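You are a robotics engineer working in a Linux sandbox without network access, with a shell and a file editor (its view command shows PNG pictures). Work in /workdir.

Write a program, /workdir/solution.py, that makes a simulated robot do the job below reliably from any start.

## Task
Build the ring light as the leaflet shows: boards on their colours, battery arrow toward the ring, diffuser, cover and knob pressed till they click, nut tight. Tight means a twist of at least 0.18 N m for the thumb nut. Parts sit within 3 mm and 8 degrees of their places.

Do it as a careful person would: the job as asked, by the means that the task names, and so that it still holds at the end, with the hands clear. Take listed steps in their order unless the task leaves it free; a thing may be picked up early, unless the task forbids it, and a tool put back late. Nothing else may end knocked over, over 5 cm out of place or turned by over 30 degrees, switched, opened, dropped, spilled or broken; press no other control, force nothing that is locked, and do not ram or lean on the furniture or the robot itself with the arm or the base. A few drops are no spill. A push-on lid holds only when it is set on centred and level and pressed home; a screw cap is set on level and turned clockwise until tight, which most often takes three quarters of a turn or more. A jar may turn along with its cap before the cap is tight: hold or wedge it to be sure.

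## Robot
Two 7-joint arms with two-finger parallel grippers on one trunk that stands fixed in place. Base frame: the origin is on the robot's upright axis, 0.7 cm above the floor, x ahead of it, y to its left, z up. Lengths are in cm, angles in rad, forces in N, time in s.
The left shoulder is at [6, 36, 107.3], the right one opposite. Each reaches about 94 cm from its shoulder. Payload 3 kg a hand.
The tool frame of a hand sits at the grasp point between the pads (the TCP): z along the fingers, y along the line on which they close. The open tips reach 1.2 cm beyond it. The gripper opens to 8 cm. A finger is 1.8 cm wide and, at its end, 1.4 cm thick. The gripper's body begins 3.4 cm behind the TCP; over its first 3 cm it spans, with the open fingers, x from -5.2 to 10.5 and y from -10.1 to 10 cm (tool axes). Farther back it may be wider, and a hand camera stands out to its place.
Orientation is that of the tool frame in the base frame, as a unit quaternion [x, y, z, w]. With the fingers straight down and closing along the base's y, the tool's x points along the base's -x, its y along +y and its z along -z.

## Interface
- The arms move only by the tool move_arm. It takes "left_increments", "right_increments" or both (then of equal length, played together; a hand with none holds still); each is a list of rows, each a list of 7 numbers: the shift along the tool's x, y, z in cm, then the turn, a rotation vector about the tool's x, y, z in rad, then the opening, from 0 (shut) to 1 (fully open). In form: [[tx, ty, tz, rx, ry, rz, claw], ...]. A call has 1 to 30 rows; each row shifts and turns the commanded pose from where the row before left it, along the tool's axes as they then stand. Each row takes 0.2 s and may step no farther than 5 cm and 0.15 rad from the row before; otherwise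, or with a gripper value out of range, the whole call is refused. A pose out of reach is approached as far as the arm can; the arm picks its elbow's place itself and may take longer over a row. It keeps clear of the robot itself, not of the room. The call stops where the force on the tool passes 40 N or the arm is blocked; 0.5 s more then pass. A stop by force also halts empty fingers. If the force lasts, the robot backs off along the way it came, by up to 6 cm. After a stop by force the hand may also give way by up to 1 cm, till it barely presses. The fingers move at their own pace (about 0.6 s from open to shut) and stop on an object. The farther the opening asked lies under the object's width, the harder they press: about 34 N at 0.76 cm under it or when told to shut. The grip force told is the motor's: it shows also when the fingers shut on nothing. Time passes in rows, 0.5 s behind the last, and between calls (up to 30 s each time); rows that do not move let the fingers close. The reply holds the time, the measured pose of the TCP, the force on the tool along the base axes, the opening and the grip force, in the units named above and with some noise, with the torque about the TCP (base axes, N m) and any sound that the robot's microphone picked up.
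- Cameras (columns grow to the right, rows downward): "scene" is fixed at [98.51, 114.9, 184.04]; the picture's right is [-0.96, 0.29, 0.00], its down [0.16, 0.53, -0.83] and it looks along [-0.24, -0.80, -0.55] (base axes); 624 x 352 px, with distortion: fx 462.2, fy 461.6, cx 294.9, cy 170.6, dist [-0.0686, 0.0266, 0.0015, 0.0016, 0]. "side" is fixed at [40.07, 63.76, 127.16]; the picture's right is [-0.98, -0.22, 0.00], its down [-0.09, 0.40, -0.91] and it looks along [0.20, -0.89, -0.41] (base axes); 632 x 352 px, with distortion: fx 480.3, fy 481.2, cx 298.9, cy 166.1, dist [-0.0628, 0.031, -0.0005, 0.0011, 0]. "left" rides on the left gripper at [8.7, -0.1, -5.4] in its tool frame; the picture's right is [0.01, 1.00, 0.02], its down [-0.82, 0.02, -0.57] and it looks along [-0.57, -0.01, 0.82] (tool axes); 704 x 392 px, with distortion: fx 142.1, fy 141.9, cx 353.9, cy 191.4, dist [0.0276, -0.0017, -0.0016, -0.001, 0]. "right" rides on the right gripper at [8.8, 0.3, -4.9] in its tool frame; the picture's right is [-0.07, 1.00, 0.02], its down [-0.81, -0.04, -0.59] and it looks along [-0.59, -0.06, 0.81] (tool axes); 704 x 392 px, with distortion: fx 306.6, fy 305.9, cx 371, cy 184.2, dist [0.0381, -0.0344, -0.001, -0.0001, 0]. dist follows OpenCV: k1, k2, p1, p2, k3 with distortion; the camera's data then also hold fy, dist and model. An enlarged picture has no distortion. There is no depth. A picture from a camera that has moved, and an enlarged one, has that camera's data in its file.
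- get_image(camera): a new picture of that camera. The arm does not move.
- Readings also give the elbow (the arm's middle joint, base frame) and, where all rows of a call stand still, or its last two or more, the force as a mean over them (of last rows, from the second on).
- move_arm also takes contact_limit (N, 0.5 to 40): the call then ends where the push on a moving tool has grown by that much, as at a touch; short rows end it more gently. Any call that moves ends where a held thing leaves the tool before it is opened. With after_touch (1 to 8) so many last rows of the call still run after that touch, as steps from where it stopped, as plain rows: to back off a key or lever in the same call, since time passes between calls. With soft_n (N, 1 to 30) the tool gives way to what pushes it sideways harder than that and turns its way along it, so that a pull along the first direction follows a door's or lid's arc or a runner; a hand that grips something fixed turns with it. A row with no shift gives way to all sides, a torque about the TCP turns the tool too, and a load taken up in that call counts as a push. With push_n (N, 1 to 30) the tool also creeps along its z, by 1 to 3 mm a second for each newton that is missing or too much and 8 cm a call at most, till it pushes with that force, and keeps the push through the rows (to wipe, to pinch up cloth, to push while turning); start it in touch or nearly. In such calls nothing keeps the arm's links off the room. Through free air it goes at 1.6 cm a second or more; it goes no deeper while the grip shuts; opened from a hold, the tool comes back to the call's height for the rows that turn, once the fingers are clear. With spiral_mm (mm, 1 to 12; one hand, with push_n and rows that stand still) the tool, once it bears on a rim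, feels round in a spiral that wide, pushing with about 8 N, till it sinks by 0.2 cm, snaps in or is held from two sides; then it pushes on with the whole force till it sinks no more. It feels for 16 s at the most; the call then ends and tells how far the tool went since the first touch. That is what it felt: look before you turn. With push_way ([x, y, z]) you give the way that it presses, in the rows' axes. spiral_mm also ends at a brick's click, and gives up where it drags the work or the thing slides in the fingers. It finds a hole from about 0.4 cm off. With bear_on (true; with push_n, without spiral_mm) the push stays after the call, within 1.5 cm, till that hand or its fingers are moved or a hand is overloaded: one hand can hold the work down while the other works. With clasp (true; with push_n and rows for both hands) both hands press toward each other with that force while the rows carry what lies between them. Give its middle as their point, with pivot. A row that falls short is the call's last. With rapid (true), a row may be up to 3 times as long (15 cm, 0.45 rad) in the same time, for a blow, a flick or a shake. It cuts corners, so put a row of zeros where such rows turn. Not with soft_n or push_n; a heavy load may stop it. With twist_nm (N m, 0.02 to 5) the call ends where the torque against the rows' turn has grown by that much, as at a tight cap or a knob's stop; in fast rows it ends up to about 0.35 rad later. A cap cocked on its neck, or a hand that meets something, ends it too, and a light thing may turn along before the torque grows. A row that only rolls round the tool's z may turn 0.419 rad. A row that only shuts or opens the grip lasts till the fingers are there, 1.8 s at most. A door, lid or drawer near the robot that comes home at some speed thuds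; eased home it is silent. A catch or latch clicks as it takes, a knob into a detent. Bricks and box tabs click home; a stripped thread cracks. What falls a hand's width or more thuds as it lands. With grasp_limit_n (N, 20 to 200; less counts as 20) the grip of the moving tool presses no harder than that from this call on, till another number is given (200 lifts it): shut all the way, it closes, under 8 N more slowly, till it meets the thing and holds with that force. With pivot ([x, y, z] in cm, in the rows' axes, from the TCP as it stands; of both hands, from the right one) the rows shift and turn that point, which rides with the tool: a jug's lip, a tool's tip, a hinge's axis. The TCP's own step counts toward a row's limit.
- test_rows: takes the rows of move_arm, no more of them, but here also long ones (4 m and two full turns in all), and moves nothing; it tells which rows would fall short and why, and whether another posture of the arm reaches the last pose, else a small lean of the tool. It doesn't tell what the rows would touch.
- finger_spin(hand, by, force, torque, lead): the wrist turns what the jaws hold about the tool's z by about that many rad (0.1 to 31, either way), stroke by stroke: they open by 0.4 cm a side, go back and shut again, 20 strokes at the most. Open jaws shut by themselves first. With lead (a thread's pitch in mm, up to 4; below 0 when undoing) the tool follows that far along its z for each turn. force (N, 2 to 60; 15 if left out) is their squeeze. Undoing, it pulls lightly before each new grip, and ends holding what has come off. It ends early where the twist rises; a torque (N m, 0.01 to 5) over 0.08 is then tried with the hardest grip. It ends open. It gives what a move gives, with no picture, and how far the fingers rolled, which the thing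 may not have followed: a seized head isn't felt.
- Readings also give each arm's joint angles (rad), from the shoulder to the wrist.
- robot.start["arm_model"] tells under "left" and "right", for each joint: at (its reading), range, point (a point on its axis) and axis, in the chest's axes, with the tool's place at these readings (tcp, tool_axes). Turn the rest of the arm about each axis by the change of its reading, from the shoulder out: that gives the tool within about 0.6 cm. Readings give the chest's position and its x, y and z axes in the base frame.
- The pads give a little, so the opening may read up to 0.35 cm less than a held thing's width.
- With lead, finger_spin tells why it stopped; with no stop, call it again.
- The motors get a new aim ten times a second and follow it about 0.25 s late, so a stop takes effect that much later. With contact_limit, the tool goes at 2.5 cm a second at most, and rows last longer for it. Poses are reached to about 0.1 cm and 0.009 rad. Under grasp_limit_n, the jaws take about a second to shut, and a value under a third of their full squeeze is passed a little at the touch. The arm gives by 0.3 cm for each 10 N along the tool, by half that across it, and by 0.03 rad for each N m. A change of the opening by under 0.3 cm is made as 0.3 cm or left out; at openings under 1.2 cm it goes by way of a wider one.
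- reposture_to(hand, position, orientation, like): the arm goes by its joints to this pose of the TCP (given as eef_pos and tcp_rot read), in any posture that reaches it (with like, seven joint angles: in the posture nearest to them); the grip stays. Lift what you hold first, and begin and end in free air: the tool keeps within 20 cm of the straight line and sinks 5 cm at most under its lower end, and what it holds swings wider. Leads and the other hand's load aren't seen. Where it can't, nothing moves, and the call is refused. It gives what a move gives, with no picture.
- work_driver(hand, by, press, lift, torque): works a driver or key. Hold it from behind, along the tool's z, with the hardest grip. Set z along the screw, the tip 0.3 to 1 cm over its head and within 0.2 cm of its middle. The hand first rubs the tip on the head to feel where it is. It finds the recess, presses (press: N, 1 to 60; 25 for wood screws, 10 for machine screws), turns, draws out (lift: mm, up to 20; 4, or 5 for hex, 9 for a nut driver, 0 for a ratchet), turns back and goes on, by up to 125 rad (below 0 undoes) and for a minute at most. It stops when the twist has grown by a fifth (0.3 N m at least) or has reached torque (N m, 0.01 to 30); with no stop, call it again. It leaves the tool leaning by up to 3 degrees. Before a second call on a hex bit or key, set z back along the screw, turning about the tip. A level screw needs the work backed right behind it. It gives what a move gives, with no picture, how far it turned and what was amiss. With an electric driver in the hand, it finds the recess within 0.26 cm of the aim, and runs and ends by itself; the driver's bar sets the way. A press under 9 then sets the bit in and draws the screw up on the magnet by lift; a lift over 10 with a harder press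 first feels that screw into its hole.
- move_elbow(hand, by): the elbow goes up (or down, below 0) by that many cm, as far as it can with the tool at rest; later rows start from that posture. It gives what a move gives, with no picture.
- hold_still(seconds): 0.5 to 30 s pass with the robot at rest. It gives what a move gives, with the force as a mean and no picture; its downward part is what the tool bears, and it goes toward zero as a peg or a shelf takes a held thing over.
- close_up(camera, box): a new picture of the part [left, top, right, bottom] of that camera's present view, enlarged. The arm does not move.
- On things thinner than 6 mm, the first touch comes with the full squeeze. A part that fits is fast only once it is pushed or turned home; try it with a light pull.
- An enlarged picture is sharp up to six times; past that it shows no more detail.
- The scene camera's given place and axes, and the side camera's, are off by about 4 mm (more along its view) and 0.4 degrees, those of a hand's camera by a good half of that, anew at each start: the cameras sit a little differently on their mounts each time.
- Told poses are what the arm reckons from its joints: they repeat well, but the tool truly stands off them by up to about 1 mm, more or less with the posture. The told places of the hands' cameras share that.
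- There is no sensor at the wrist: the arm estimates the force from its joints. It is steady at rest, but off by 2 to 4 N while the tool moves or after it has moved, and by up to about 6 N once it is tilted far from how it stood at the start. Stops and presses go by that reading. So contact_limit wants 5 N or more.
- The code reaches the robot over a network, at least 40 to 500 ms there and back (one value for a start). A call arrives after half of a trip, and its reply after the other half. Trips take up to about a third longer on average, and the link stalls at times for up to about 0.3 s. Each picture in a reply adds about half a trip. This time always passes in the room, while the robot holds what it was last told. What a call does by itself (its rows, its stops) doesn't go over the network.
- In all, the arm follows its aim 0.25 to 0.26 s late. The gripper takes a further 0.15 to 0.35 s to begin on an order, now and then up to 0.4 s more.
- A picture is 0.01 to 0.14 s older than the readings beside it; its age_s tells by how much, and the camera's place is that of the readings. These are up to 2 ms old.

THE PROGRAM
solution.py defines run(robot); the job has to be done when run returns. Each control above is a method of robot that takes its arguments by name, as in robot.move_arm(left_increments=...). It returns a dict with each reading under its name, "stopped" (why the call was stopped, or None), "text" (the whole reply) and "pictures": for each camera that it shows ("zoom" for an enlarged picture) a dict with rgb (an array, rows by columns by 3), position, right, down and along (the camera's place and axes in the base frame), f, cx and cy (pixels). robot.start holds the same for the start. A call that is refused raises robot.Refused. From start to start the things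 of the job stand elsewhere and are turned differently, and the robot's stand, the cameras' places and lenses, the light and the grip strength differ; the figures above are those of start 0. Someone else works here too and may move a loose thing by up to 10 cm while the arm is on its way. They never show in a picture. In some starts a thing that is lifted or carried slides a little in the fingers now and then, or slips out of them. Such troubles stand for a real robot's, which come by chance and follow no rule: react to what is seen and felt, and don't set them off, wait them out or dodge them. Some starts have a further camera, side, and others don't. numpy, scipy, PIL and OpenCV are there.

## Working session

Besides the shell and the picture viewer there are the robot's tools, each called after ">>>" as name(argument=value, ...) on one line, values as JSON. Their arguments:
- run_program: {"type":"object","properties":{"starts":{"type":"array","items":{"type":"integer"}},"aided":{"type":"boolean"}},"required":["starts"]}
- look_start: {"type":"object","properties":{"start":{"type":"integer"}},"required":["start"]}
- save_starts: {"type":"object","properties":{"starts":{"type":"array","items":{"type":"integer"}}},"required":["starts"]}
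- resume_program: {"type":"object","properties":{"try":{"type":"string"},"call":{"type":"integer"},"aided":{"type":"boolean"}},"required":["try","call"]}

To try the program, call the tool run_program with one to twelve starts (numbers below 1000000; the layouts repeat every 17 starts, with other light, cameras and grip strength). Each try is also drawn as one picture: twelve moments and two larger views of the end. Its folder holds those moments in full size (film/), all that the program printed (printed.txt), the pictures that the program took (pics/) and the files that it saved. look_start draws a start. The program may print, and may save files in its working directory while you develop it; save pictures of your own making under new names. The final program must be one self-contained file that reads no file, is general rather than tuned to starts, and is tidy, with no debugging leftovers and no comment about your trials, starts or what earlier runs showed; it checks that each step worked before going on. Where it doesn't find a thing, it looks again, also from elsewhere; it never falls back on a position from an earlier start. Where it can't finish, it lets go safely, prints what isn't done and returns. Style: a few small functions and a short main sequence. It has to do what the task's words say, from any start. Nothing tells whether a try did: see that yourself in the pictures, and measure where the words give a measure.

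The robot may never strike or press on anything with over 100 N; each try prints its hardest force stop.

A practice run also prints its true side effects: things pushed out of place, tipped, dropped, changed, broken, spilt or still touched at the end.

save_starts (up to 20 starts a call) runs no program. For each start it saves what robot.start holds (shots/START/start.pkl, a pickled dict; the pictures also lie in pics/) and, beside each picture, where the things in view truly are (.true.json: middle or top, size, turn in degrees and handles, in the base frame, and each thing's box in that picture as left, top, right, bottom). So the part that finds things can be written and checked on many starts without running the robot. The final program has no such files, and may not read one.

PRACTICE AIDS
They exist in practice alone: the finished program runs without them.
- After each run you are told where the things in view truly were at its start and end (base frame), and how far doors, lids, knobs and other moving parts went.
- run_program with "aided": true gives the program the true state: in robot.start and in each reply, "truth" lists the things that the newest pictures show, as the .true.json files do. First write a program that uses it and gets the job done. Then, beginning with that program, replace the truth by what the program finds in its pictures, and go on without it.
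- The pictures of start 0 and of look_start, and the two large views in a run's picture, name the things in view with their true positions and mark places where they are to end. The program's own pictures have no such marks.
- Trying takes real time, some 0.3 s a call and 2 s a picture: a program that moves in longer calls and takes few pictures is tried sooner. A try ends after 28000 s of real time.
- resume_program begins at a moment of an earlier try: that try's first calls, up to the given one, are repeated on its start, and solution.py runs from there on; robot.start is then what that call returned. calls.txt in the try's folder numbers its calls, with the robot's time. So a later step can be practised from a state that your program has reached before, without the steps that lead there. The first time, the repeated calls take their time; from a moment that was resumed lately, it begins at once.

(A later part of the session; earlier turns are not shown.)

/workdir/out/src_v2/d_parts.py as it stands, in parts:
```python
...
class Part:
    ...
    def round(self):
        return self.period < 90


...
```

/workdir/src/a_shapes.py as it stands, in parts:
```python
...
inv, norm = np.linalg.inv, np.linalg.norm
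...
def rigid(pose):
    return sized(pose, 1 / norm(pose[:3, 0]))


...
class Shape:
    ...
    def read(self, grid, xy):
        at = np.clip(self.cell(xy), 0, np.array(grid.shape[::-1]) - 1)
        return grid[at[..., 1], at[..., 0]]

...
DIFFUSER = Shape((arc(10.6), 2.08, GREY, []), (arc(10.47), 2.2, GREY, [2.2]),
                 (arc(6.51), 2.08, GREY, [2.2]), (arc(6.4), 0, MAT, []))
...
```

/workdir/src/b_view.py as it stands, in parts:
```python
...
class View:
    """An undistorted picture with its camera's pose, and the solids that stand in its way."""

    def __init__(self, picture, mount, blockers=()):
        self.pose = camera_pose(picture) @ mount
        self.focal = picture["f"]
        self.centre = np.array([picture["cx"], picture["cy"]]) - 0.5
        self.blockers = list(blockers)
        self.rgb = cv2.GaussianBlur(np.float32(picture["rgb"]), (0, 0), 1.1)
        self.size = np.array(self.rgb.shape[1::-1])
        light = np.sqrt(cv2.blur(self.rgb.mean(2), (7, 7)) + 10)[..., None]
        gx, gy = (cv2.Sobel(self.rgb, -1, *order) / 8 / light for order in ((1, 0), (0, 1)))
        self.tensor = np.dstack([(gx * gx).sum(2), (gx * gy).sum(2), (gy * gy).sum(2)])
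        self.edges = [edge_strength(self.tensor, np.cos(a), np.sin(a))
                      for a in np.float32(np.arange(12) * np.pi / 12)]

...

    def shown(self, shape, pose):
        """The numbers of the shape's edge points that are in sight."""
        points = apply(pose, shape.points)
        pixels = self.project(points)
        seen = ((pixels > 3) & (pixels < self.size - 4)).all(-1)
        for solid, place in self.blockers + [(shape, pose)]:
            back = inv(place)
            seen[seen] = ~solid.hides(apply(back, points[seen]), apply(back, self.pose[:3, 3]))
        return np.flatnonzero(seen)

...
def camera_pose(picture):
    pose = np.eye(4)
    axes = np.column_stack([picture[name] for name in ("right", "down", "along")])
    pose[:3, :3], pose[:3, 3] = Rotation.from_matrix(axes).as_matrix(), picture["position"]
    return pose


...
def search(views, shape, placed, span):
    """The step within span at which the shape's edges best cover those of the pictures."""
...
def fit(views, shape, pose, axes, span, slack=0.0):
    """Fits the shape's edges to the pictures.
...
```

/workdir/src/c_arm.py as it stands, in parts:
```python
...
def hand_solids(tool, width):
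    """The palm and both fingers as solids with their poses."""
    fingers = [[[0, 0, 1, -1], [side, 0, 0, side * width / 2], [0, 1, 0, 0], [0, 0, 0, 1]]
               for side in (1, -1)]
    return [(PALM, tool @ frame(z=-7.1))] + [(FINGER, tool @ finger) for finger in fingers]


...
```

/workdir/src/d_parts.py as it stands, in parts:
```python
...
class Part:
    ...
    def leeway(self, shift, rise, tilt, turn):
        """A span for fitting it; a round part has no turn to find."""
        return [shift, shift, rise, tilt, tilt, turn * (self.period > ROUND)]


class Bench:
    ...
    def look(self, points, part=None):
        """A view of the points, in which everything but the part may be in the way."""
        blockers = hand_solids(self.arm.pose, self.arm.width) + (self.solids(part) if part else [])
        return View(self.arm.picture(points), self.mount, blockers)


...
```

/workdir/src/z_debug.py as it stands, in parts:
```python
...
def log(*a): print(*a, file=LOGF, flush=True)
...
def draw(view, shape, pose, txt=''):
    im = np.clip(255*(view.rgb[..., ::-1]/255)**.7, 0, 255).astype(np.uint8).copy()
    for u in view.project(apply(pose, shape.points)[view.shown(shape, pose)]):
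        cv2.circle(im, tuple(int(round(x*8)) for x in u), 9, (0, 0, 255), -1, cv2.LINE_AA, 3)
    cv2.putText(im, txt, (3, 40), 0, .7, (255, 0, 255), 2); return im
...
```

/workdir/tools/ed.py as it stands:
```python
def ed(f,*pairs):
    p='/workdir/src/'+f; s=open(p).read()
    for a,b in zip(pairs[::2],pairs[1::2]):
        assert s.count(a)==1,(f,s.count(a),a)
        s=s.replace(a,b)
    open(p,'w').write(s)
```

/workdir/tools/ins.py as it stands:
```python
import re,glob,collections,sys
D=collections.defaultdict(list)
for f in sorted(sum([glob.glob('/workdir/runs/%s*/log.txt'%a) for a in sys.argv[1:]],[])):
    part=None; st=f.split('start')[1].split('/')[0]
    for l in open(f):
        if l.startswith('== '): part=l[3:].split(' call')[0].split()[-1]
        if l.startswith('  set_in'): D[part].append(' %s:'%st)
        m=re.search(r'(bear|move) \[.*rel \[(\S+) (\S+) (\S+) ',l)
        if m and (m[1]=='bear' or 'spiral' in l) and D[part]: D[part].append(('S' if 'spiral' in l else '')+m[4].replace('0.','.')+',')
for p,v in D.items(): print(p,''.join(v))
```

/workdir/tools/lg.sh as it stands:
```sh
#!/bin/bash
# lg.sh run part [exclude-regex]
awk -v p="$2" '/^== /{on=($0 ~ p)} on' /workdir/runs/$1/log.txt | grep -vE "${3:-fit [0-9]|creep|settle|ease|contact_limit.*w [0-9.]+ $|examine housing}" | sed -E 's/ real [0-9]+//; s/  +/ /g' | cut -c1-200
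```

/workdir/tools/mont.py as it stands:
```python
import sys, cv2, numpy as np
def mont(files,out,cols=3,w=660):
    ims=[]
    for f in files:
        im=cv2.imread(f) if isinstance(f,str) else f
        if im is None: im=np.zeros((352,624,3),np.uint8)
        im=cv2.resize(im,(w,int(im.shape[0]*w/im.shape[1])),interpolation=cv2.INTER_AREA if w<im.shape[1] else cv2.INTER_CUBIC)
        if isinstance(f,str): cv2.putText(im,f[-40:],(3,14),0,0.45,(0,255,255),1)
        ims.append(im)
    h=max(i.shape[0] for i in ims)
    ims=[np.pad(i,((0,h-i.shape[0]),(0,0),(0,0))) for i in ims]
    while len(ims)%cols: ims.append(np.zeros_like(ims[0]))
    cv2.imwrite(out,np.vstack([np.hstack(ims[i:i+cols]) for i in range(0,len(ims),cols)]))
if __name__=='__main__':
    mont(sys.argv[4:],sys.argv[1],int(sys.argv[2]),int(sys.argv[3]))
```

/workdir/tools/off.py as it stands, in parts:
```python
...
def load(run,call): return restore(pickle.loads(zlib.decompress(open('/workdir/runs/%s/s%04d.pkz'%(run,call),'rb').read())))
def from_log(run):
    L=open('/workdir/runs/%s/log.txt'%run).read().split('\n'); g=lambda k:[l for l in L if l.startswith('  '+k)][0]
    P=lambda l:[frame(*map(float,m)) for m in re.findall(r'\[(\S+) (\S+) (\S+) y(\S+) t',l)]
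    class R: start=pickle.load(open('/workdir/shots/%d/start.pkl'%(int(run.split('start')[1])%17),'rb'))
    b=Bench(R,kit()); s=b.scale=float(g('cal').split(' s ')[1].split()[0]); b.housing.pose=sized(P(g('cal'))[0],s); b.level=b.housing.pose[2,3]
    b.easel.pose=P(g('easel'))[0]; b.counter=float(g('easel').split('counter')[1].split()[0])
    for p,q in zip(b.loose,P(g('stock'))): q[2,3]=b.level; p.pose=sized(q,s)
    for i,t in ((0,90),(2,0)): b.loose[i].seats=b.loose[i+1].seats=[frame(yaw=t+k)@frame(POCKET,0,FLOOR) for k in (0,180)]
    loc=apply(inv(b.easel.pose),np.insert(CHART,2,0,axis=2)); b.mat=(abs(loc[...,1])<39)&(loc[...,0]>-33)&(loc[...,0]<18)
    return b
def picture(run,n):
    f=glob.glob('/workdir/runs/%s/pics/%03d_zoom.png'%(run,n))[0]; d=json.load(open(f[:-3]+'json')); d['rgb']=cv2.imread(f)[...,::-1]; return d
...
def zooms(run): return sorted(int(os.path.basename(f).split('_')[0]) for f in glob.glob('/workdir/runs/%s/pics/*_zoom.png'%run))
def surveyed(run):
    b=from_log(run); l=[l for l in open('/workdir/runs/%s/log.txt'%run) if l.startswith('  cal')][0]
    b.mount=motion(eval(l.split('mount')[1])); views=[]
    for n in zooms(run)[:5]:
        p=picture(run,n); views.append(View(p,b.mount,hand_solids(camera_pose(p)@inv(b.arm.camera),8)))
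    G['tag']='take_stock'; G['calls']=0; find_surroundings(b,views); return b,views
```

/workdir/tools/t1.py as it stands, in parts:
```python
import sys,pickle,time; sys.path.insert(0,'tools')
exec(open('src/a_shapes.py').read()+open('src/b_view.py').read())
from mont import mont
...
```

>>> run_program(starts=[7,15,10,9,11,13,14,16], aided=true)

```text
start 7: the program ran to its end; ended at 1307 s after 1009 calls; force stops 0; side effects: none; picture: runs/022_start7/film.png
truly, at the start (base frame, cm): ring light housing middle [75.3, -18.4, 77.9], turned -84.0 degrees; yellow light board middle [69.0, -47.8, 77.1], turned 76.0 degrees; blue light board middle [59.2, -49.2, 77.1], turned -99.0 degrees; yellow light board middle [83.9, -51.3, 77.1], turned 117.0 degrees; blue light board middle [76.2, -52.6, 77.1], turned -95.0 degrees; battery pack middle [64.8, -33.8, 77.3], turned -88.0 degrees; phone cradle middle [62.9, 0.0, 78.3], turned -42.0 degrees; battery cover middle [85.3, -31.8, 77.5], turned 88.0 degrees; diffuser ring middle [76.2, 12.2, 77.4], turned -132.0 degrees; thumb nut middle [62.8, -25.9, 77.0], turned 167.0 degrees; dimmer knob middle [82.4, -39.7, 77.1], turned 146.0 degrees; green backdrop board middle [82.9, -18.6, 75.8], turned -92.0 degrees; ring light leaflet middle [98.8, -19.1, 88.9], turned -92.0 degrees; pair of orange shorts middle [70.1, 45.5, 95.2], its own corners (two of the hem, then the upper outer ends) [[65.9, 46.5, 92.0], [66.3, 34.6, 92.0], [77.2, 33.6, 92.3], [79.7, 47.7, 92.1]], the middle of its top edge [72.3, 37.8, 92.0], 18% lying open
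truly, at the end (base frame, cm): ring light housing middle [75.4, -18.3, 77.9], turned -84.0 degrees; yellow light board middle [66.7, -12.5, 78.2], turned 96.0 degrees; blue light board middle [75.5, -19.5, 78.2], turned -174.0 degrees; yellow light board middle [82.6, -10.8, 78.2], turned -84.0 degrees; blue light board middle [73.9, -3.6, 78.2], turned 6.0 degrees; battery pack middle [76.3, -27.8, 78.6], turned -84.0 degrees; phone cradle middle [74.7, -11.6, 79.8], turned -84.0 degrees; battery cover middle [76.4, -27.8, 78.6], turned 96.0 degrees; diffuser ring middle [74.7, -11.7, 78.5], turned -130.0 degrees; thumb nut middle [74.7, -11.7, 79.3], turned 2.0 degrees; dimmer knob middle [77.0, -34.0, 78.6], turned 166.0 degrees; pair of orange shorts middle [70.1, 45.5, 95.2], its own corners (two of the hem, then the upper outer ends) [[65.9, 46.5, 92.0], [66.3, 34.6, 92.0], [77.2, 33.6, 92.3], [79.7, 47.7, 92.1]], the middle of its top edge [72.3, 37.8, 92.0], 18% lying open
truly, parts that move: top sink unit drawer slides from 0 (shut) to 475 (open) mm: 0 at the start, 0 to 0 on the way, 0 at the end
The ring light is built.

start 15: the program ran to its end; ended at 1379 s after 1004 calls; force stops 0; side effects: none; picture: runs/022_start15/film.png
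truly, at the start (base frame, cm): ring light housing middle [74.7, -25.8, 78.0], turned -78.0 degrees; yellow light board middle [63.3, -52.5, 77.2], turned 83.0 degrees; blue light board middle [88.7, -54.0, 77.2], turned 132.0 degrees; yellow light board middle [69.8, -53.7, 77.2], turned -95.0 degrees; blue light board middle [80.2, -53.0, 77.2], turned -75.0 degrees; battery pack middle [62.9, -35.7, 77.4], turned 45.0 degrees; phone cradle middle [61.3, -3.1, 78.4], turned 172.0 degrees; battery cover middle [87.1, -33.9, 77.6], turned 91.0 degrees; diffuser ring middle [77.1, 7.2, 77.4], turned -137.0 degrees; thumb nut middle [61.0, -29.9, 77.1], turned 162.0 degrees; dimmer knob middle [85.8, -43.5, 77.1], turned -138.0 degrees
truly, at the end (base frame, cm): ring light housing middle [74.7, -25.8, 78.0], turned -77.0 degrees; yellow light board middle [65.7, -21.2, 78.2], turned 103.0 degrees; blue light board middle [75.0, -27.1, 78.2], turned -167.0 degrees; yellow light board middle [81.0, -17.7, 78.2], turned -77.0 degrees; blue light board middle [71.5, -11.7, 78.2], turned 13.0 degrees; battery pack middle [76.8, -35.0, 78.6], turned -77.0 degrees; phone cradle middle [73.3, -19.4, 79.8], turned 103.0 degrees; battery cover middle [76.8, -35.0, 78.7], turned 103.0 degrees; diffuser ring middle [73.3, -19.4, 78.5], turned -138.0 degrees; thumb nut middle [73.3, -19.4, 79.4], turned -65.0 degrees; dimmer knob middle [78.1, -41.0, 78.6], turned -67.0 degrees; pair of orange shorts middle [71.2, 43.8, 95.3], its own corners (two of the hem, then the upper outer ends) [[67.0, 44.8, 92.1], [67.6, 32.9, 92.1], [78.4, 32.0, 92.4], [80.8, 46.2, 92.2]], the middle of its top edge [73.5, 36.2, 92.1], 18% lying open
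The ring light is built.

start 10: the program ran to its end; ended at 1721 s after 1316 calls; force stops 1, the hardest at 40 N; side effects: none; picture: runs/022_start10/film.png
truly, at the start (base frame, cm): ring light housing middle [74.6, -14.7, 77.9], turned -76.0 degrees; yellow light board middle [62.6, -44.3, 77.1], turned 86.0 degrees; blue light board middle [72.6, -43.6, 77.1], turned -78.0 degrees; yellow light board middle [88.2, -40.9, 77.1], turned 118.0 degrees; blue light board middle [81.6, -42.7, 77.1], turned -43.0 degrees; battery pack middle [66.8, -27.8, 77.3], turned 51.0 degrees; phone cradle middle [58.9, 0.7, 78.2], turned -160.0 degrees; battery cover middle [85.8, -23.7, 77.5], turned 86.0 degrees; diffuser ring middle [72.6, 15.2, 77.4], turned -35.0 degrees; thumb nut middle [63.1, -19.0, 77.0], turned -106.0 degrees; dimmer knob middle [86.7, -31.5, 77.1], turned 59.0 degrees; pair of orange shorts middle [62.6, 52.7, 95.3], its own corners (two of the hem, then the upper outer ends) [[58.3, 53.2, 92.1], [60.3, 41.4, 92.1], [71.1, 41.8, 92.4], [71.9, 56.1, 92.2]], the middle of its top edge [65.7, 45.3, 92.1], 18% lying open
truly, at the end (base frame, cm): ring light housing middle [74.4, -14.1, 77.9], turned -72.0 degrees; yellow light board middle [65.7, -10.6, 78.1], turned 108.0 degrees; blue light board middle [70.3, -1.5, 78.1], turned 18.0 degrees; yellow light board middle [79.3, -6.0, 78.1], turned -70.0 degrees; blue light board middle [74.9, -15.3, 78.1], turned -161.0 degrees; battery pack middle [77.1, -22.3, 78.4], turned -71.0 degrees; phone cradle middle [72.4, -8.4, 79.5], turned 108.0 degrees; battery cover middle [77.1, -22.2, 78.5], turned 108.0 degrees; diffuser ring middle [72.5, -8.4, 78.3], turned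 -29.0 degrees; thumb nut middle [72.5, -8.4, 79.1], turned 86.0 degrees; dimmer knob middle [78.9, -27.5, 78.4], turned 152.0 degrees; pair of orange shorts middle [62.6, 52.7, 95.3], its own corners (two of the hem, then the upper outer ends) [[58.3, 53.2, 92.1], [60.3, 41.4, 92.1], [71.1, 41.8, 92.4], [71.9, 56.1, 92.2]], the middle of its top edge [65.7, 45.3, 92.1], 18% lying open
diffuser: the diffuser does not go in
The ring light is built.

start 9: the program ran to its end; ended at 1686 s after 1262 calls; force stops 0; side effects: none; picture: runs/022_start9/film.png
truly, at the start (base frame, cm): ring light housing middle [73.0, -17.3, 77.5], turned -82.0 degrees; yellow light board middle [85.2, -45.1, 76.7], turned 95.0 degrees; blue light board middle [61.6, -44.1, 76.7], turned 82.0 degrees; yellow light board middle [78.3, -44.6, 76.7], turned -110.0 degrees; blue light board middle [69.5, -48.4, 76.7], turned 65.0 degrees; battery pack middle [62.9, -29.0, 76.9], turned 158.0 degrees; phone cradle middle [59.9, -0.6, 77.8], turned -98.0 degrees; battery cover middle [84.3, -25.5, 77.1], turned -103.0 degrees; diffuser ring middle [75.1, 11.6, 76.9], turned 123.0 degrees; thumb nut middle [60.5, -20.9, 76.6], turned -61.0 degrees; dimmer knob middle [84.4, -35.5, 76.6], turned 25.0 degrees
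truly, at the end (base frame, cm): ring light housing middle [71.5, -16.9, 77.5], turned -81.0 degrees; yellow light board middle [63.2, -12.0, 77.7], turned 99.0 degrees; blue light board middle [69.4, -3.4, 77.7], turned 9.0 degrees; yellow light board middle [77.8, -9.6, 77.7], turned -82.0 degrees; blue light board middle [71.7, -18.0, 77.7], turned -171.0 degrees; battery pack middle [72.8, -25.6, 78.0], turned -81.0 degrees; phone cradle middle [70.4, -10.7, 79.2], turned -80.0 degrees; battery cover middle [72.9, -25.6, 78.1], turned -81.0 degrees; diffuser ring middle [70.5, -10.8, 77.9], turned 119.0 degrees; thumb nut middle [70.5, -10.8, 78.8], turned -102.0 degrees; dimmer knob middle [73.8, -31.3, 78.0], turned 96.0 degrees; pair of orange shorts middle [66.2, 49.3, 94.9], its own corners (two of the hem, then the upper outer ends) [[61.9, 50.1, 91.7], [63.1, 38.2, 91.7], [73.9, 37.8, 92.0], [75.7, 52.1, 91.8]], the middle of its top edge [68.8, 41.7, 91.7], 18% lying open
diffuser: the diffuser does not go in
The ring light is built.

start 11: the program ran to its end; ended at 1846 s after 1406 calls; force stops 0; side effects: none; picture: runs/022_start11/film.png
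truly, at the start (base frame, cm): ring light housing middle [73.7, -20.7, 77.0], turned -101.0 degrees; yellow light board middle [68.8, -53.8, 76.2], turned 93.0 degrees; blue light board middle [61.3, -53.6, 76.2], turned 96.0 degrees; yellow light board middle [76.7, -53.6, 76.2], turned 76.0 degrees; blue light board middle [85.0, -51.2, 76.2], turned 133.0 degrees; battery pack middle [62.4, -37.2, 76.4], turned -128.0 degrees; phone cradle middle [61.7, -1.9, 77.3], turned -15.0 degrees; battery cover middle [84.2, -35.7, 76.6], turned 96.0 degrees; diffuser ring middle [75.2, 10.4, 76.5], turned 137.0 degrees; thumb nut middle [62.6, -26.2, 76.1], turned 38.0 degrees; dimmer knob middle [83.5, -42.4, 76.2], turned -25.0 degrees; green backdrop board middle [82.4, -20.5, 75.0], turned -91.0 degrees
truly, at the end (base frame, cm): ring light housing middle [72.6, -19.5, 77.0], turned -92.0 degrees; yellow light board middle [79.9, -14.0, 77.2], turned -93.0 degrees; blue light board middle [72.6, -20.7, 77.2], turned 178.0 degrees; yellow light board middle [65.8, -13.4, 77.2], turned 88.0 degrees; blue light board middle [73.1, -6.5, 77.2], turned -2.0 degrees; battery pack middle [72.3, -27.9, 77.4], turned -92.0 degrees; phone cradle middle [72.8, -13.6, 78.6], turned -89.0 degrees; battery cover middle [72.3, -28.0, 77.6], turned 88.0 degrees; diffuser ring middle [72.8, -13.6, 77.4], turned 139.0 degrees; thumb nut middle [72.8, -13.6, 78.2], turned -72.0 degrees; dimmer knob middle [72.1, -33.5, 77.5], turned 43.0 degrees; pair of orange shorts middle [71.7, 44.3, 94.4], its own corners (two of the hem, then the upper outer ends) [[67.6, 45.4, 91.2], [67.8, 33.5, 91.2], [78.6, 32.3, 91.5], [81.4, 46.4, 91.3]], the middle of its top edge [73.8, 36.6, 91.2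], 18% lying open
diffuser: the diffuser does not go in
battery: the battery is no longer where it was
The ring light is built.

start 13: the program ran to its end; ended at 1484 s after 1031 calls; force stops 0; side effects: none; picture: runs/022_start13/film.png
truly, at the start (base frame, cm): ring light housing middle [74.6, -22.6, 76.3], turned -88.0 degrees; yellow light board middle [70.0, -53.0, 75.5], turned -64.0 degrees; blue light board middle [86.9, -53.3, 75.5], turned 123.0 degrees; yellow light board middle [62.1, -54.9, 75.5], turned -84.0 degrees; blue light board middle [77.9, -54.0, 75.5], turned 82.0 degrees; battery pack middle [64.3, -34.8, 75.7], turned 51.0 degrees; phone cradle middle [61.3, -2.6, 76.7], turned 145.0 degrees; battery cover middle [85.3, -34.1, 75.9], turned 94.0 degrees; diffuser ring middle [75.2, 10.9, 75.7], turned 108.0 degrees; thumb nut middle [62.2, -28.3, 75.4], turned 128.0 degrees; dimmer knob middle [85.3, -43.1, 75.4], turned 136.0 degrees
truly, at the end (base frame, cm): ring light housing middle [74.8, -23.1, 76.3], turned -83.0 degrees; yellow light board middle [81.8, -15.6, 76.5], turned -83.0 degrees; blue light board middle [73.0, -8.7, 76.5], turned 8.0 degrees; yellow light board middle [66.0, -17.7, 76.5], turned 98.0 degrees; blue light board middle [75.0, -24.4, 76.5], turned -172.0 degrees; battery pack middle [76.1, -32.5, 76.7], turned -83.0 degrees; phone cradle middle [73.9, -16.5, 78.1], turned 97.0 degrees; battery cover middle [76.0, -32.5, 76.9], turned 97.0 degrees; diffuser ring middle [74.0, -16.5, 76.8], turned 106.0 degrees; thumb nut middle [74.0, -16.5, 77.7], turned 15.0 degrees; dimmer knob middle [76.8, -38.7, 76.9], turned -156.0 degrees; pair of orange shorts middle [69.2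, 44.8, 93.5], its own corners (two of the hem, then the upper outer ends) [[65.0, 45.7, 90.3], [65.7, 33.8, 90.3], [76.6, 33.0, 90.6], [78.8, 47.2, 90.4]], the middle of its top edge [71.6, 37.1, 90.3], 18% lying open
The ring light is built.

start 14: the program ran to its end; ended at 1373 s after 919 calls; force stops 0; side effects: none; picture: runs/022_start14/film.png
truly, at the start (base frame, cm): ring light housing middle [73.5, -21.3, 77.5], turned -82.0 degrees; yellow light board middle [85.9, -51.4, 76.7], turned -86.0 degrees; blue light board middle [78.7, -51.5, 76.7], turned 92.0 degrees; yellow light board middle [62.5, -54.4, 76.7], turned 93.0 degrees; blue light board middle [69.3, -55.0, 76.7], turned -92.0 degrees; battery pack middle [61.3, -40.3, 76.9], turned -36.0 degrees; phone cradle middle [59.8, -6.7, 77.8], turned 77.0 degrees; battery cover middle [83.8, -33.4, 77.1], turned -85.0 degrees; diffuser ring middle [74.6, 10.4, 77.0], turned -2.0 degrees; thumb nut middle [61.6, -28.5, 76.6], turned -115.0 degrees; dimmer knob middle [84.7, -40.7, 76.7], turned -43.0 degrees
truly, at the end (base frame, cm): ring light housing middle [73.5, -22.0, 77.5], turned -80.0 degrees; yellow light board middle [79.4, -15.0, 77.7], turned -80.0 degrees; blue light board middle [73.7, -23.0, 77.7], turned -170.0 degrees; yellow light board middle [65.7, -17.3, 77.7], turned 100.0 degrees; blue light board middle [71.3, -9.2, 77.7], turned 10.0 degrees; battery pack middle [75.0, -30.2, 77.9], turned -80.0 degrees; phone cradle middle [72.5, -16.2, 79.1], turned 100.0 degrees; battery cover middle [75.0, -30.2, 78.0], turned -80.0 degrees; diffuser ring middle [72.6, -16.2, 77.9], turned -6.0 degrees; thumb nut middle [72.6, -16.2, 78.7],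 turned 36.0 degrees; dimmer knob middle [75.9, -35.6, 78.0], turned 53.0 degrees; pair of orange shorts middle [68.1, 44.3, 94.9], its own corners (two of the hem, then the upper outer ends) [[63.9, 45.2, 91.7], [64.7, 33.3, 91.7], [75.5, 32.6, 92.0], [77.7, 46.7, 91.8]], the middle of its top edge [70.5, 36.6, 91.7], 18% lying open
blue board: stopped in row 1 (right hand): the held thing left the tool; the commanded pose is now the measured one
The ring light is built.

start 16: the program ran to its end; ended at 1171 s after 853 calls; force stops 0; side effects: none; picture: runs/022_start16/film.png
truly, at the start (base frame, cm): ring light housing middle [74.2, -20.8, 76.1], turned -96.0 degrees; yellow light board middle [87.5, -53.5, 75.3], turned 78.0 degrees; blue light board middle [63.3, -53.9, 75.3], turned -57.0 degrees; yellow light board middle [71.0, -53.1, 75.3], turned -84.0 degrees; blue light board middle [78.7, -51.3, 75.3], turned -97.0 degrees; battery pack middle [61.7, -38.2, 75.5], turned 26.0 degrees; phone cradle middle [59.4, -4.9, 76.4], turned -114.0 degrees; battery cover middle [84.2, -34.3, 75.7], turned 76.0 degrees; diffuser ring middle [72.7, 10.5, 75.6], turned -62.0 degrees; thumb nut middle [59.0, -25.4, 75.2], turned -10.0 degrees; dimmer knob middle [87.8, -39.9, 75.3], turned 48.0 degrees; green backdrop board middle [82.2, -19.1, 74.1], turned -88.0 degrees; pair of orange shorts middle [68.3, 45.1, 93.5], its own corners (two of the hem, then the upper outer ends) [[64.1, 46.0, 90.3], [64.9, 34.0, 90.3], [75.8, 33.4, 90.6], [77.9, 47.6, 90.4]], the middle of its top edge [70.8, 37.4, 90.3], 18% lying open
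truly, at the end (base frame, cm): ring light housing middle [74.2, -20.6, 76.1], turned -95.0 degrees; yellow light board middle [67.5, -13.9, 76.3], turned 85.0 degrees; blue light board middle [75.5, -7.2, 76.3], turned -5.0 degrees; yellow light board middle [82.2, -15.2, 76.3], turned -96.0 degrees; blue light board middle [74.1, -21.8, 76.3], turned 175.0 degrees; battery pack middle [73.4, -29.3, 76.6], turned -95.0 degrees; phone cradle middle [74.8, -14.5, 77.8], turned -92.0 degrees; battery cover middle [73.4, -29.3, 76.7], turned 85.0 degrees; diffuser ring middle [74.8, -14.5, 76.6], turned -66.0 degrees; thumb nut middle [74.8, -14.5, 77.4], turned 120.0 degrees; dimmer knob middle [72.9, -35.1, 76.7], turned 133.0 degrees; pair of orange shorts middle [68.3, 45.1, 93.5], its own corners (two of the hem, then the upper outer ends) [[64.1, 46.0, 90.3], [64.9, 34.0, 90.3], [75.8, 33.4, 90.6], [77.9, 47.6, 90.4]], the middle of its top edge [70.8, 37.4, 90.3], 18% lying open
truly, parts that move: top sink unit drawer slides from 0 (shut) to 475 (open) mm: 0 at the start, 0 to 0 on the way, 0 at the end
The ring light is built.
```

```bash
cd /workdir; cp solution.py out/solution_022.py; python3 tools/ins.py 022; tools/lg.sh 022_start9 diffuser 'creep|settle|ease|examine v|check_grip v1 dof4' | sed -E "s/the right tool went since the first touch//; s/\['push_n', 'push_way', 'spiral_mm'\]/spiral/; s/\(right hand\)//; s/bear \[8\] \[\]//" | cut -c1-130 | head -75
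```

```text
board  10:-.02, 10:.00, 10:.08, 10:.09, 11:.08, 11:.05, 11:.09, 11:.15, 13:.03, 13:.10, 13:.11, 13:.13, 14:-.01, 14:.08, 14: 14:.57, 14:.93,.13, 15:.06, 15:.03, 15:.15, 15:.14, 16:.02, 16:.05, 16:.94,.07, 16:.12, 7:.05, 7:.01, 7:.13, 7:.19, 9:-.00, 9:.02, 9:.14, 9:.98,1.00,.13,
diffuser  10:1.09,1.04,1.05,1.05,1.02,1.04,1.03,1.03,S.72,.72,1.11,1.17,1.12,1.11,1.15,1.13,1.08,1.11,S1.08,1.05,1.05,1.15,1.11,1.07,1.10,1.08,1.05,1.07,S1.09,1.09, 10:.04, 11:1.04,1.03,1.04,1.02,1.02,.99,.97,.96,S.76,.74,1.03,1.06,1.01,1.01,.99,.99,.95,1.01,S.96,.96,.98,1.02,1.00,1.00,.99,1.06,.99,1.01,S.96,.97, 11:.83,.81,.86,.80,.83,.83,.80,.78,S.19,.14, 13:-.03, 14:.04, 15:.00, 16:.91,.16, 7:.90,.88,.90,.93,.08, 9:1.20,1.18,1.20,1.24,1.17,1.18,1.18,1.18,S.75,.75,1.16,1.18,1.09,1.13,1.13,1.11,1.17,1.12,S1.09,1.07,1.18,1.17,1.10,1.10,1.12,1.14,1.15,1.09,S1.02,1.02, 9:.06,
battery  10:.40, 11:.13, 13:.11, 14:.12, 15:.35, 16:.41, 7:.30, 9:.24,
cover  10:.70,.70,.71,.71,.66,.72,-.06, 11:.86,.13, 13:.09, 14:.76,.07, 15:.95,.93,.92,.93,.10, 16:.12, 7:.98,.14, 9:-.00,
cradle  10:-.00, 11:.04, 13:.01, 14:.71,.10, 15:.08, 16:.02, 7:.01, 9:.02,
nut  10:.53, 11:.75,1.06,1.06,1.07,1.06,1.07,.98,1.05,S.73,.73, 13:.81,.84,.84,1.17,1.16,1.17,.81,1.10,S.78,.78, 14:.71, 15:.60, 16:.59, 7:.60, 9:.64,
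knob  10:.93,.09, 11:.86,.87,.86,.04, 13:1.00,1.00,.98,.04, 14:.76,.11, 15:.92,.92,.92,.74,.92,.93,.02, 16:.09, 7:.98,.95,.96,.01, 9:.89,.87,.87,.85,.83,.88,-.01,
== diffuser call 268 t=397
 examine housing [72.17 -11.19 75.90 y-82.2 t0.0] -> True [72.16 -11.16 75.88 y-82.3 t0.0] call 272 t=404
 examine diffuser [75.06 11.44 76.08 y0.0 t0.0] -> True [75.11 11.50 75.92 y0.0 t0.0] call 276 t=412
 seat_taken None [-22.45 6.08 -0.96 y82.3 t0.0]
 pick diffuser pitch -0 w 4.13 open 5.33 h 1.69 twist 40 stretch 67.4 call 276 t=412
 fit 107 track v1 dof2 q0.99 n366 mm [ 0.9 -0.7 0. ] deg [0. 0. 0.]
 fit 108 track v1 dof3 q0.99 n366 mm [-0. -0.1 0.1] deg [0. 0. 0.]
 fit 109 track v1 dof2 q0.94 n260 mm [ 0.7 -0.9 -0. ] deg [0. 0. 0.]
 fit 110 track v2 dof3 q0.93 n628 mm [-0.6 0.8 -0.1] deg [ 0. -0. -0.]
 move [] ['contact_limit'] 1 F [ 0.3 -2. 1.3] tcp [67.94 7.26 77.61] tw 40 Mz -0.06 w 5.38 
 fit 111 track v1 dof2 q0.85 n157 mm [-0.1 -1.5 -0. ] deg [ 0. -0. 0.]
 fit 112 track v1 dof2 q0.85 n157 mm [ 0. 0. -0.] deg [ 0. -0. 0.]
 picked w 4.08 F 34
 set_in twist 47 stretch 54.3 call 284 t=422
 fit 113 check_grip v1 dof0 q0.80 n155 mm [-0. -0. 0.] deg [ 0. -0. -0.]
 fit 117 track v1 dof3 q0.48 n277 mm [1. 2.2 0. ] deg [-0. 0. 1.4]
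 fit 118 track v1 dof4 q0.47 n274 mm [ 0.3 0.9 -1.1] deg [-0. 0. -0.1]
 fit 119 check_grip v1 dof0 q0.88 n160 mm [0. 0. 0.] deg [ 0. -0. 0.]
 fit 123 track v1 dof3 q0.43 n250 mm [0.4 4.3 0. ] deg [ 0. -0. 0.5]
 fit 124 track v2 dof4 q0.39 n511 mm [ 0.2 1.7 -2.1] deg [-0. 0. -0.4]
  2 F [ 0.3 -0.6 8. ] rel [0.02 0.04 1.20 y0.0 t0.1] 
  2 F [ 0.7 -1. 6.9] rel [0.02 -0.02 1.18 y0.4 t0.1] 
  2 F [-1.1 -1.8 7.4] rel [0.12 -0.03 1.20 y0.0 t0.1] 
  3 F [-1. -0.5 6.8] rel [0.14 0.08 1.24 y0.0 t0.5] 
  2 F [-1.3 -0.1 8.2] rel [-0.01 -0.10 1.17 y0.0 t0.1] 
  4 F [-0.5 -0.5 7.3] rel [0.17 0.08 1.18 y0.0 t0.5] 
  3 F [0.2 0.8 7.6] rel [0.00 0.11 1.18 y0.0 t0.2] 
  3 F [-1.7 -0.3 7.3] rel [0.08 0.08 1.18 y-0.3 t0.3] 
 move [] spiral 1 F [-0.2 -2.5 4.6] rel [0.05 0.08 0.75 y-1.8 t0.7] : [-0.06, 0.2, -0.4]
 bear [10] [] 2 F [-0.5 -2.9 9. ] rel [0.12 0.05 0.75 y-2.6 t0.5] 
 fit 125 check_grip v1 dof0 q0.18 n159 mm [-0. -0. -0.] deg [-0. 0. -0.]
 fit 129 track v1 dof3 q0.41 n275 mm [-3.6 -2.7 0. ] deg [ 0. -0. -0.8]
 fit 130 track v1 dof4 q0.51 n275 mm [-0.5 -0.2 0.9] deg [-0. 0. -0.1]
 fit 131 check_grip v1 dof0 q0.72 n147 mm [-0. -0. -0.] deg [ 0. 0. -0.]
 fit 135 track v1 dof3 q0.44 n247 mm [ 1.2 -0.4 -0. ] deg [-0. 0. 0.8]
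 fit 136 track v2 dof4 q0.47 n524 mm [-0.2 0. -0.1] deg [-0. 0. -0.]
  3 F [-2.2 -1.8 8.1] rel [0.08 0.03 1.16 y-0.1 t0.6] 
  2 F [-0.5 -0.2 7.4] rel [-0.02 0.05 1.18 y0.3 t0.2] 
  2 F [-2.1 -1.8 7.1] rel [0.09 -0.03 1.09 y-0.0 t0.5] 
  2 F [-2.3 -1.5 7.9] rel [0.03 0.15 1.13 y-0.0 t0.4] 
  1 F [-2.2 -1.1 6.6] rel [-0.03 -0.15 1.13 y-0.0 t0.3] 
  2 F [-3.4 -0.3 7.4] rel [0.10 0.09 1.11 y0.2 t0.6] 
  3 F [0.3 0. 8. ] rel [-0.00 0.03 1.17 y-0.0 t0.1] 
  4 F [ 0.3 -0.2 7.5] rel [0.04 0.01 1.12 y-0.0 t0.6] 
 move [] spiral 1 F [-2.9 -6.3 8.3] rel [0.17 -0.08 1.09 y-1.7 t0.8] : [-0.02, 0.1, -0.1]
 bear [10] [] 1 F [-4.6 -5.8 10.8] rel [0.14 0.05 1.07 y-1.2 t1.0] 
 fit 137 check_grip v1 dof0 q0.65 n149 mm [-0. -0. -0.] deg [ 0. 0. -0.]
 fit 141 track v1 dof3 q0.41 n264 mm [-1.9 0.5 -0. ] deg [-0. 0. 0.4]
 fit 142 track v1 dof4 q0.41 n268 mm [-1.3 0.1 0.7] deg [-0. 0. -0.]
 fit 143 check_grip v1 dof0 q0.68 n141 mm [-0. -0. -0.] deg [ 0. 0. -0.]
 fit 147 track v1 dof3 q0.41 n254 mm [-2.6 1. -0. ] deg [-0. -0. 0.5]
 fit 148 track v2 dof4 q0.47 n531 mm [ 0.1 -0. -0.5] deg [-0. 0. -0.1]
  2 F [-2.2 0.1 6.7] rel [0.02 0.06 1.18 y0.6 t0.4] 
  2 F [-1.5 -1.1 7. ] rel [-0.04 -0.02 1.17 y0.1 t0.3] 
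  2 F [-0.6 -1.6 6.7] rel [0.04 -0.06 1.10 y0.1 t0.5] 
  3 F [-2.7 1.6 8.3] rel [0.03 0.17 1.10 y0.1 t0.7] 
  2 F [-2.3 -0.9 8. ] rel [0.01 -0.12 1.12 y0.1 t0.3] 
  2 F [-2.1 -1.4 7.1] rel [0.07 -0.03 1.14 y0.6 t0.4] 
  1 F [-2.1 -0.9 8.3] rel [0.01 0.12 1.15 y0.1 t0.4] 
  2 F [-1.9 -1.1 7.1] rel [0.04 0.07 1.09 y0.1 t0.4] 
 move [] spiral 1 F [-2.6 2.1 7.1] rel [-0.06 0.33 1.02 y1.7 t0.2] : [0.11, 0.08, -0.14]
 bear [10] [] 1 F [-3. 0.3 9.2] rel [-0.04 0.29 1.02 y1.6 t0.1] 
 TROUBLE in set_in the diffuser does not go in
 free_hand w 4.06 call 556 t=708
 set_down [65.00 12.50 75.93 y-4.0 t0.0] call 556 t=708
 fit 149 check_grip v1 dof0 q0.76 n148 mm [0. 0. 0.] deg [ 0. -0. 0.]
 bear [6] [] 6 F [-1.4 -2.1 6. ] tcp [57.7 8.82 77.29] tw 30 Mz -0.04 w 4.06 
 examine housing [71.57 -10.35 75.66 y-80.2 t0.0] -> True [70.53 -10.81 75.89 y-81.4 t0.0] call 578 t=738
 examine diffuser [65.11 12.26 75.89 y-4.3 t0.2] -> True [65.01 12.41 75.93 y-4.3 t0.2] call 582 t=746
 seat_taken None [-24.21 -2.01 -0.96 y77.1 t0.2]
 pick diffuser pitch -0 w 4.13 open 5.33 h 1.69 twist -3 stretch 62.4 call 582 t=746
 fit 155 track v1 dof2 q0.97 n363 mm [ 0.4 -1.3 0. ] deg [ 0. -0. -0.]
 fit 156 track v1 dof3 q0.98 n363 mm [-0.1 -0.1 0.2] deg [ 0. -0. -0.]
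 fit 157 track v1 dof2 q0.89 n246 mm [-0. -0.9 0. ] deg [ 0. -0. -0.]
 fit 158 track v2 dof3 q0.89 n608 mm [ 0. 0.8 -0. ] deg [ 0. -0. -0.]
```

```bash
cd /workdir && r=runs/022_start9; tools/lg.sh 022_start9 knob 'creep|settle|ease|examine v|check_grip v1 dof4|bear' | head -24 | cut -c1-110; n=$(tools/lg.sh 022_start9 knob 'zzz' | grep -A5 set_in | grep track | head -1 | awk '{print $2}'); python3 tools/mont.py out/m.png 2 760 $r/f118.jpg $r/f123.jpg $r/f$((n+6)).jpg $r/f$((n+3)).jpg
```

```text
== knob call 1124 t=1532
 examine housing [70.41 -10.77 75.93 y-81.1 t0.0] -> True [70.44 -10.76 75.94 y-80.5 t0.0] call 1128 t=1542
 examine knob [84.32 -35.51 75.88 y-0.0 t0.0] -> True [84.52 -35.51 75.80 y-0.0 t0.0] call 1133 t=1551
 seat_taken None [6.00 9.98 -1.55 y80.5 t0.0]
 pick knob pitch -10 w 2.16 open 3.36 h 1.78 twist -30 stretch 67.2 call 1133 t=1551
 fit 348 track v1 dof2 q0.77 n212 mm [-0.1 -0.1 0. ] deg [-0. -0. 0.]
 fit 349 track v1 dof3 q0.79 n212 mm [-1. -0.2 1.2] deg [ 0. -0. 0.]
 fit 350 track v1 dof2 q0.77 n190 mm [-0.1 0.1 0. ] deg [ 0. -0. 0.]
 fit 351 track v2 dof3 q0.79 n402 mm [ 0. -0. 0.] deg [ 0. -0. 0.]
 move [] ['contact_limit'] 1 F [-1.3 1.5 -0.3] tcp [ 84.34 -35.54 77.72] tw -31 Mz 0.04 w 3.36 
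 fit 352 track v1 dof2 q0.85 n131 mm [-0. -0.4 0. ] deg [ 0. -0. -0.]
 fit 353 track v1 dof2 q0.85 n131 mm [-0. -0. 0.] deg [ 0. -0. -0.]
 picked w 2.04 F 34
 set_in twist 35 stretch 59.3 call 1144 t=1565
 fit 354 check_grip v1 dof0 q0.73 n132 mm [0. 0. 0.] deg [-0. -0. 0.]
 fit 358 track v1 dof3 q0.89 n202 mm [-2.4 -0.3 0. ] deg [ 0. -0. -0.4]
 fit 359 track v1 dof4 q0.89 n203 mm [-0.1 -0. 0.1] deg [ 0. -0. -0.]
 fit 360 check_grip v1 dof0 q0.78 n129 mm [-0. -0. -0.] deg [-0. -0. 0.]
 fit 364 track v1 dof3 q0.85 n153 mm [ 0.1 -0.3 0. ] deg [ 0. -0. -0.4]
 fit 365 track v2 dof4 q0.85 n354 mm [-0.2 0.1 0.1] deg [ 0. -0. 0.3]
 examine housing [70.58 -10.99 75.96 y-81.0 t0.0] -> True [70.44 -10.82 75.96 y-80.8 t0.0] call 1234 t=1650
 examine knob [73.78 -31.42 77.37 y68.6 t0.0] -> True [73.74 -31.44 77.30 y68.6 t0.0] call 1238 t=1658
 seat_taken 0 [0.06 -0.05 -0.03 y149.4 t0.0]
 press_home call 1238 t=1658
```

View /workdir/out/m.png

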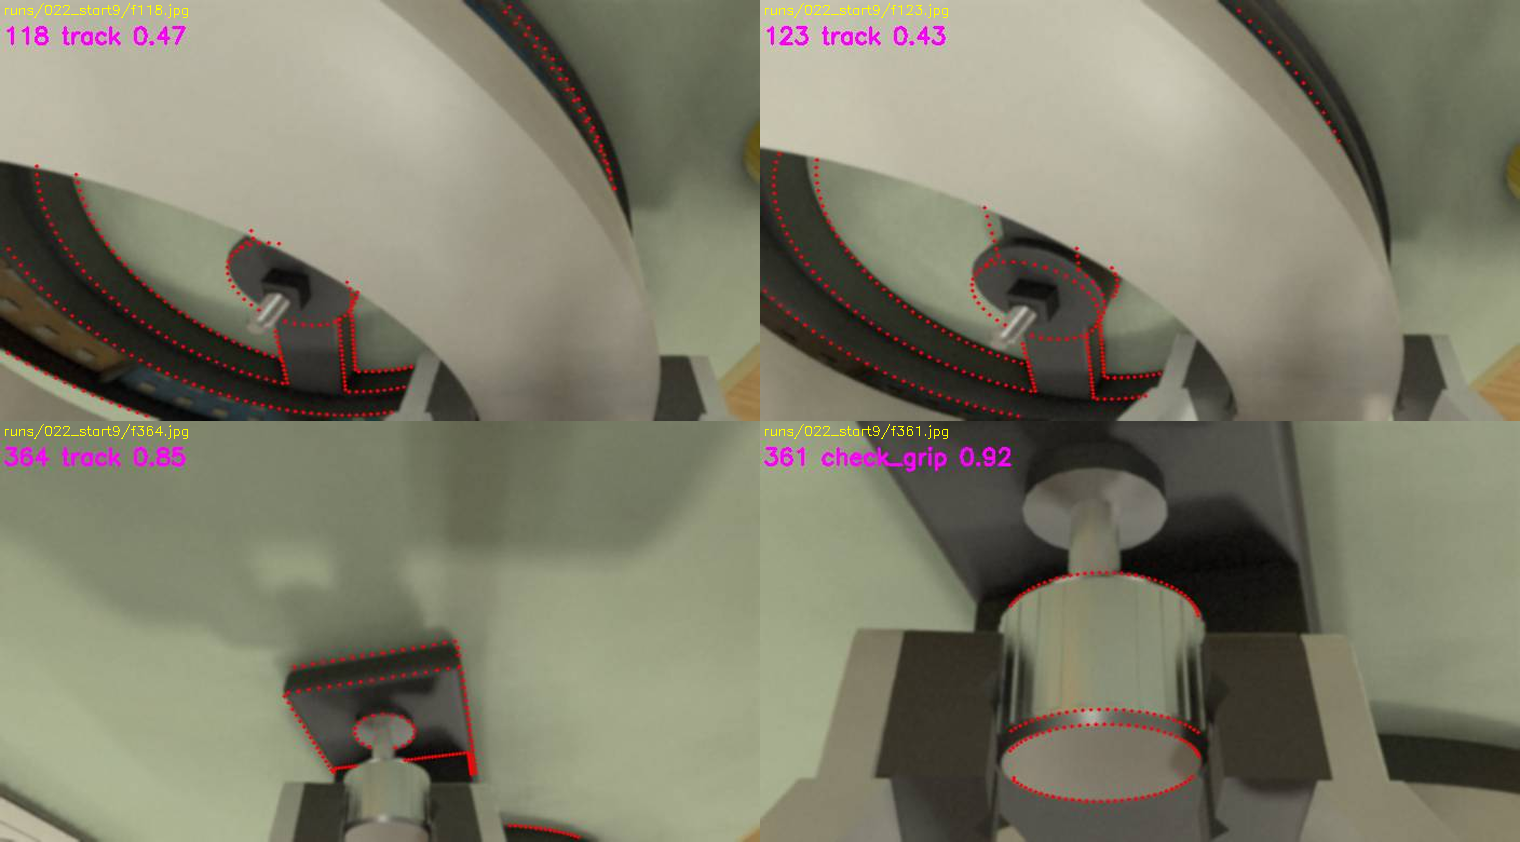

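```bash
cd /workdir && PYTHONPATH=tools python3 - <<'EOF'
from ed import ed
ed('b_view.py','''    """An undistorted picture with its camera's pose, and the solids that stand in its way."""

    def __init__(self, picture, mount, blockers=()):
''','''    """An undistorted picture with its camera's pose, and the solids that stand in its way.

    The edges of the solids in the foreground are blanked out.
    """

    def __init__(self, picture, mount, blockers=(), foreground=()):
''','''        self.edges = [edge''','''        for solid, place in foreground:
            self.tensor[self.silhouette(solid, place)] = 0
        self.edges = [edge''','''    def shown(self''','''    def silhouette(self, solid, place):
        """The pixels that a near solid covers, and a margin around them."""
        rays = (np.dstack(np.indices(self.size[::-1])[::-1])[2::4, 2::4] - self.centre) / self.focal
        camera, covered = inv(place) @ self.pose, False
        ways = np.insert(rays, 2, 1, axis=2) @ camera[:3, :3].T
        for height in np.arange(0.01, solid.top, 0.1):
            points = camera[:3, 3] + ways * (height - camera[2, 3]) / np.minimum(ways[..., 2:], -1e-3)
            covered |= solid.read(solid.heights, points[..., :2]) > height
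        return cv2.resize(cv2.dilate(np.uint8(covered), np.ones((5, 5))), self.size) > 0

    def shown(self''')
ed('d_parts.py','''        return View(self.arm.picture(points), self.mount, blockers)
''','''        load = [(self.held.shape, self.held.pose)] if self.held not in (None, part) else []
        return View(self.arm.picture(points), self.mount, blockers, load)
''')
EOF
cat > tools/t10.py <<'EOF'
from off import *
ims=[]
for run in sys.argv[1:]:
    L=open('/workdir/runs/%s/log.txt'%run).read().split('== diffuser')[1]
    c0=int(re.search(r'pick diffuser.*call (\d+)',L)[1]); c1=int(re.search(r'set_in.*call (\d+)',L)[1])
    b=load(run,c0); d=b.loose[0]; Z=zooms(run); i=Z.index(c1); G['tag']='take_stock'; w=4.2*b.scale-.07
    def tool(p): return camera_pose(p)@inv(b.arm.camera)
    p=picture(run,c1); v=View(p,b.mount,hand_solids(tool(p),w)); grip=inv(tool(p))@fit([v],DIFFUSER,d.pose,rigid(d.pose),d.leeway(.4,0,0,0)).pose
    for n in (Z[i+2],Z[i+4]):
        p=picture(run,n); held=[(DIFFUSER,tool(p)@grip)]; o=[]
        for fg in ([],held):
            v=View(p,b.mount,hand_solids(tool(p),w)+held,fg); H=b.housing.pose
            for sp in ((.1,0,0,.005),(.4,0,0,.03)):
                f=fit([v],b.housing.shape,H,rigid(H),b.housing.leeway(*sp)); o.append('q%.2f %s'%(f.quality,((f.pose-H)[:2,3]*10).round(1)))
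        print(run,n,*o)
    im=draw(v,b.housing.shape,f.pose); im[v.silhouette(*held[0])]//=2; cv2.imwrite('/tmp/off/d%s.png'%run,im); ims.append('/tmp/off/d%s.png'%run)
os.system('cd /workdir; python3 tools/mont.py out/m.png 2 760 '+' '.join(ims[:4]))
EOF
python3 tools/t10.py 022_start{9,10,11,7,13,14,15,16}
```

```text
Traceback (most recent call last):
  File "/workdir/tools/t10.py", line 6, in <module>
    b=load(run,c0); d=b.loose[0]; Z=zooms(run); i=Z.index(c1); G['tag']='take_stock'; w=4.2*b.scale-.07
                                                  ~~~~~~~^^^^
ValueError: 284 is not in list
```

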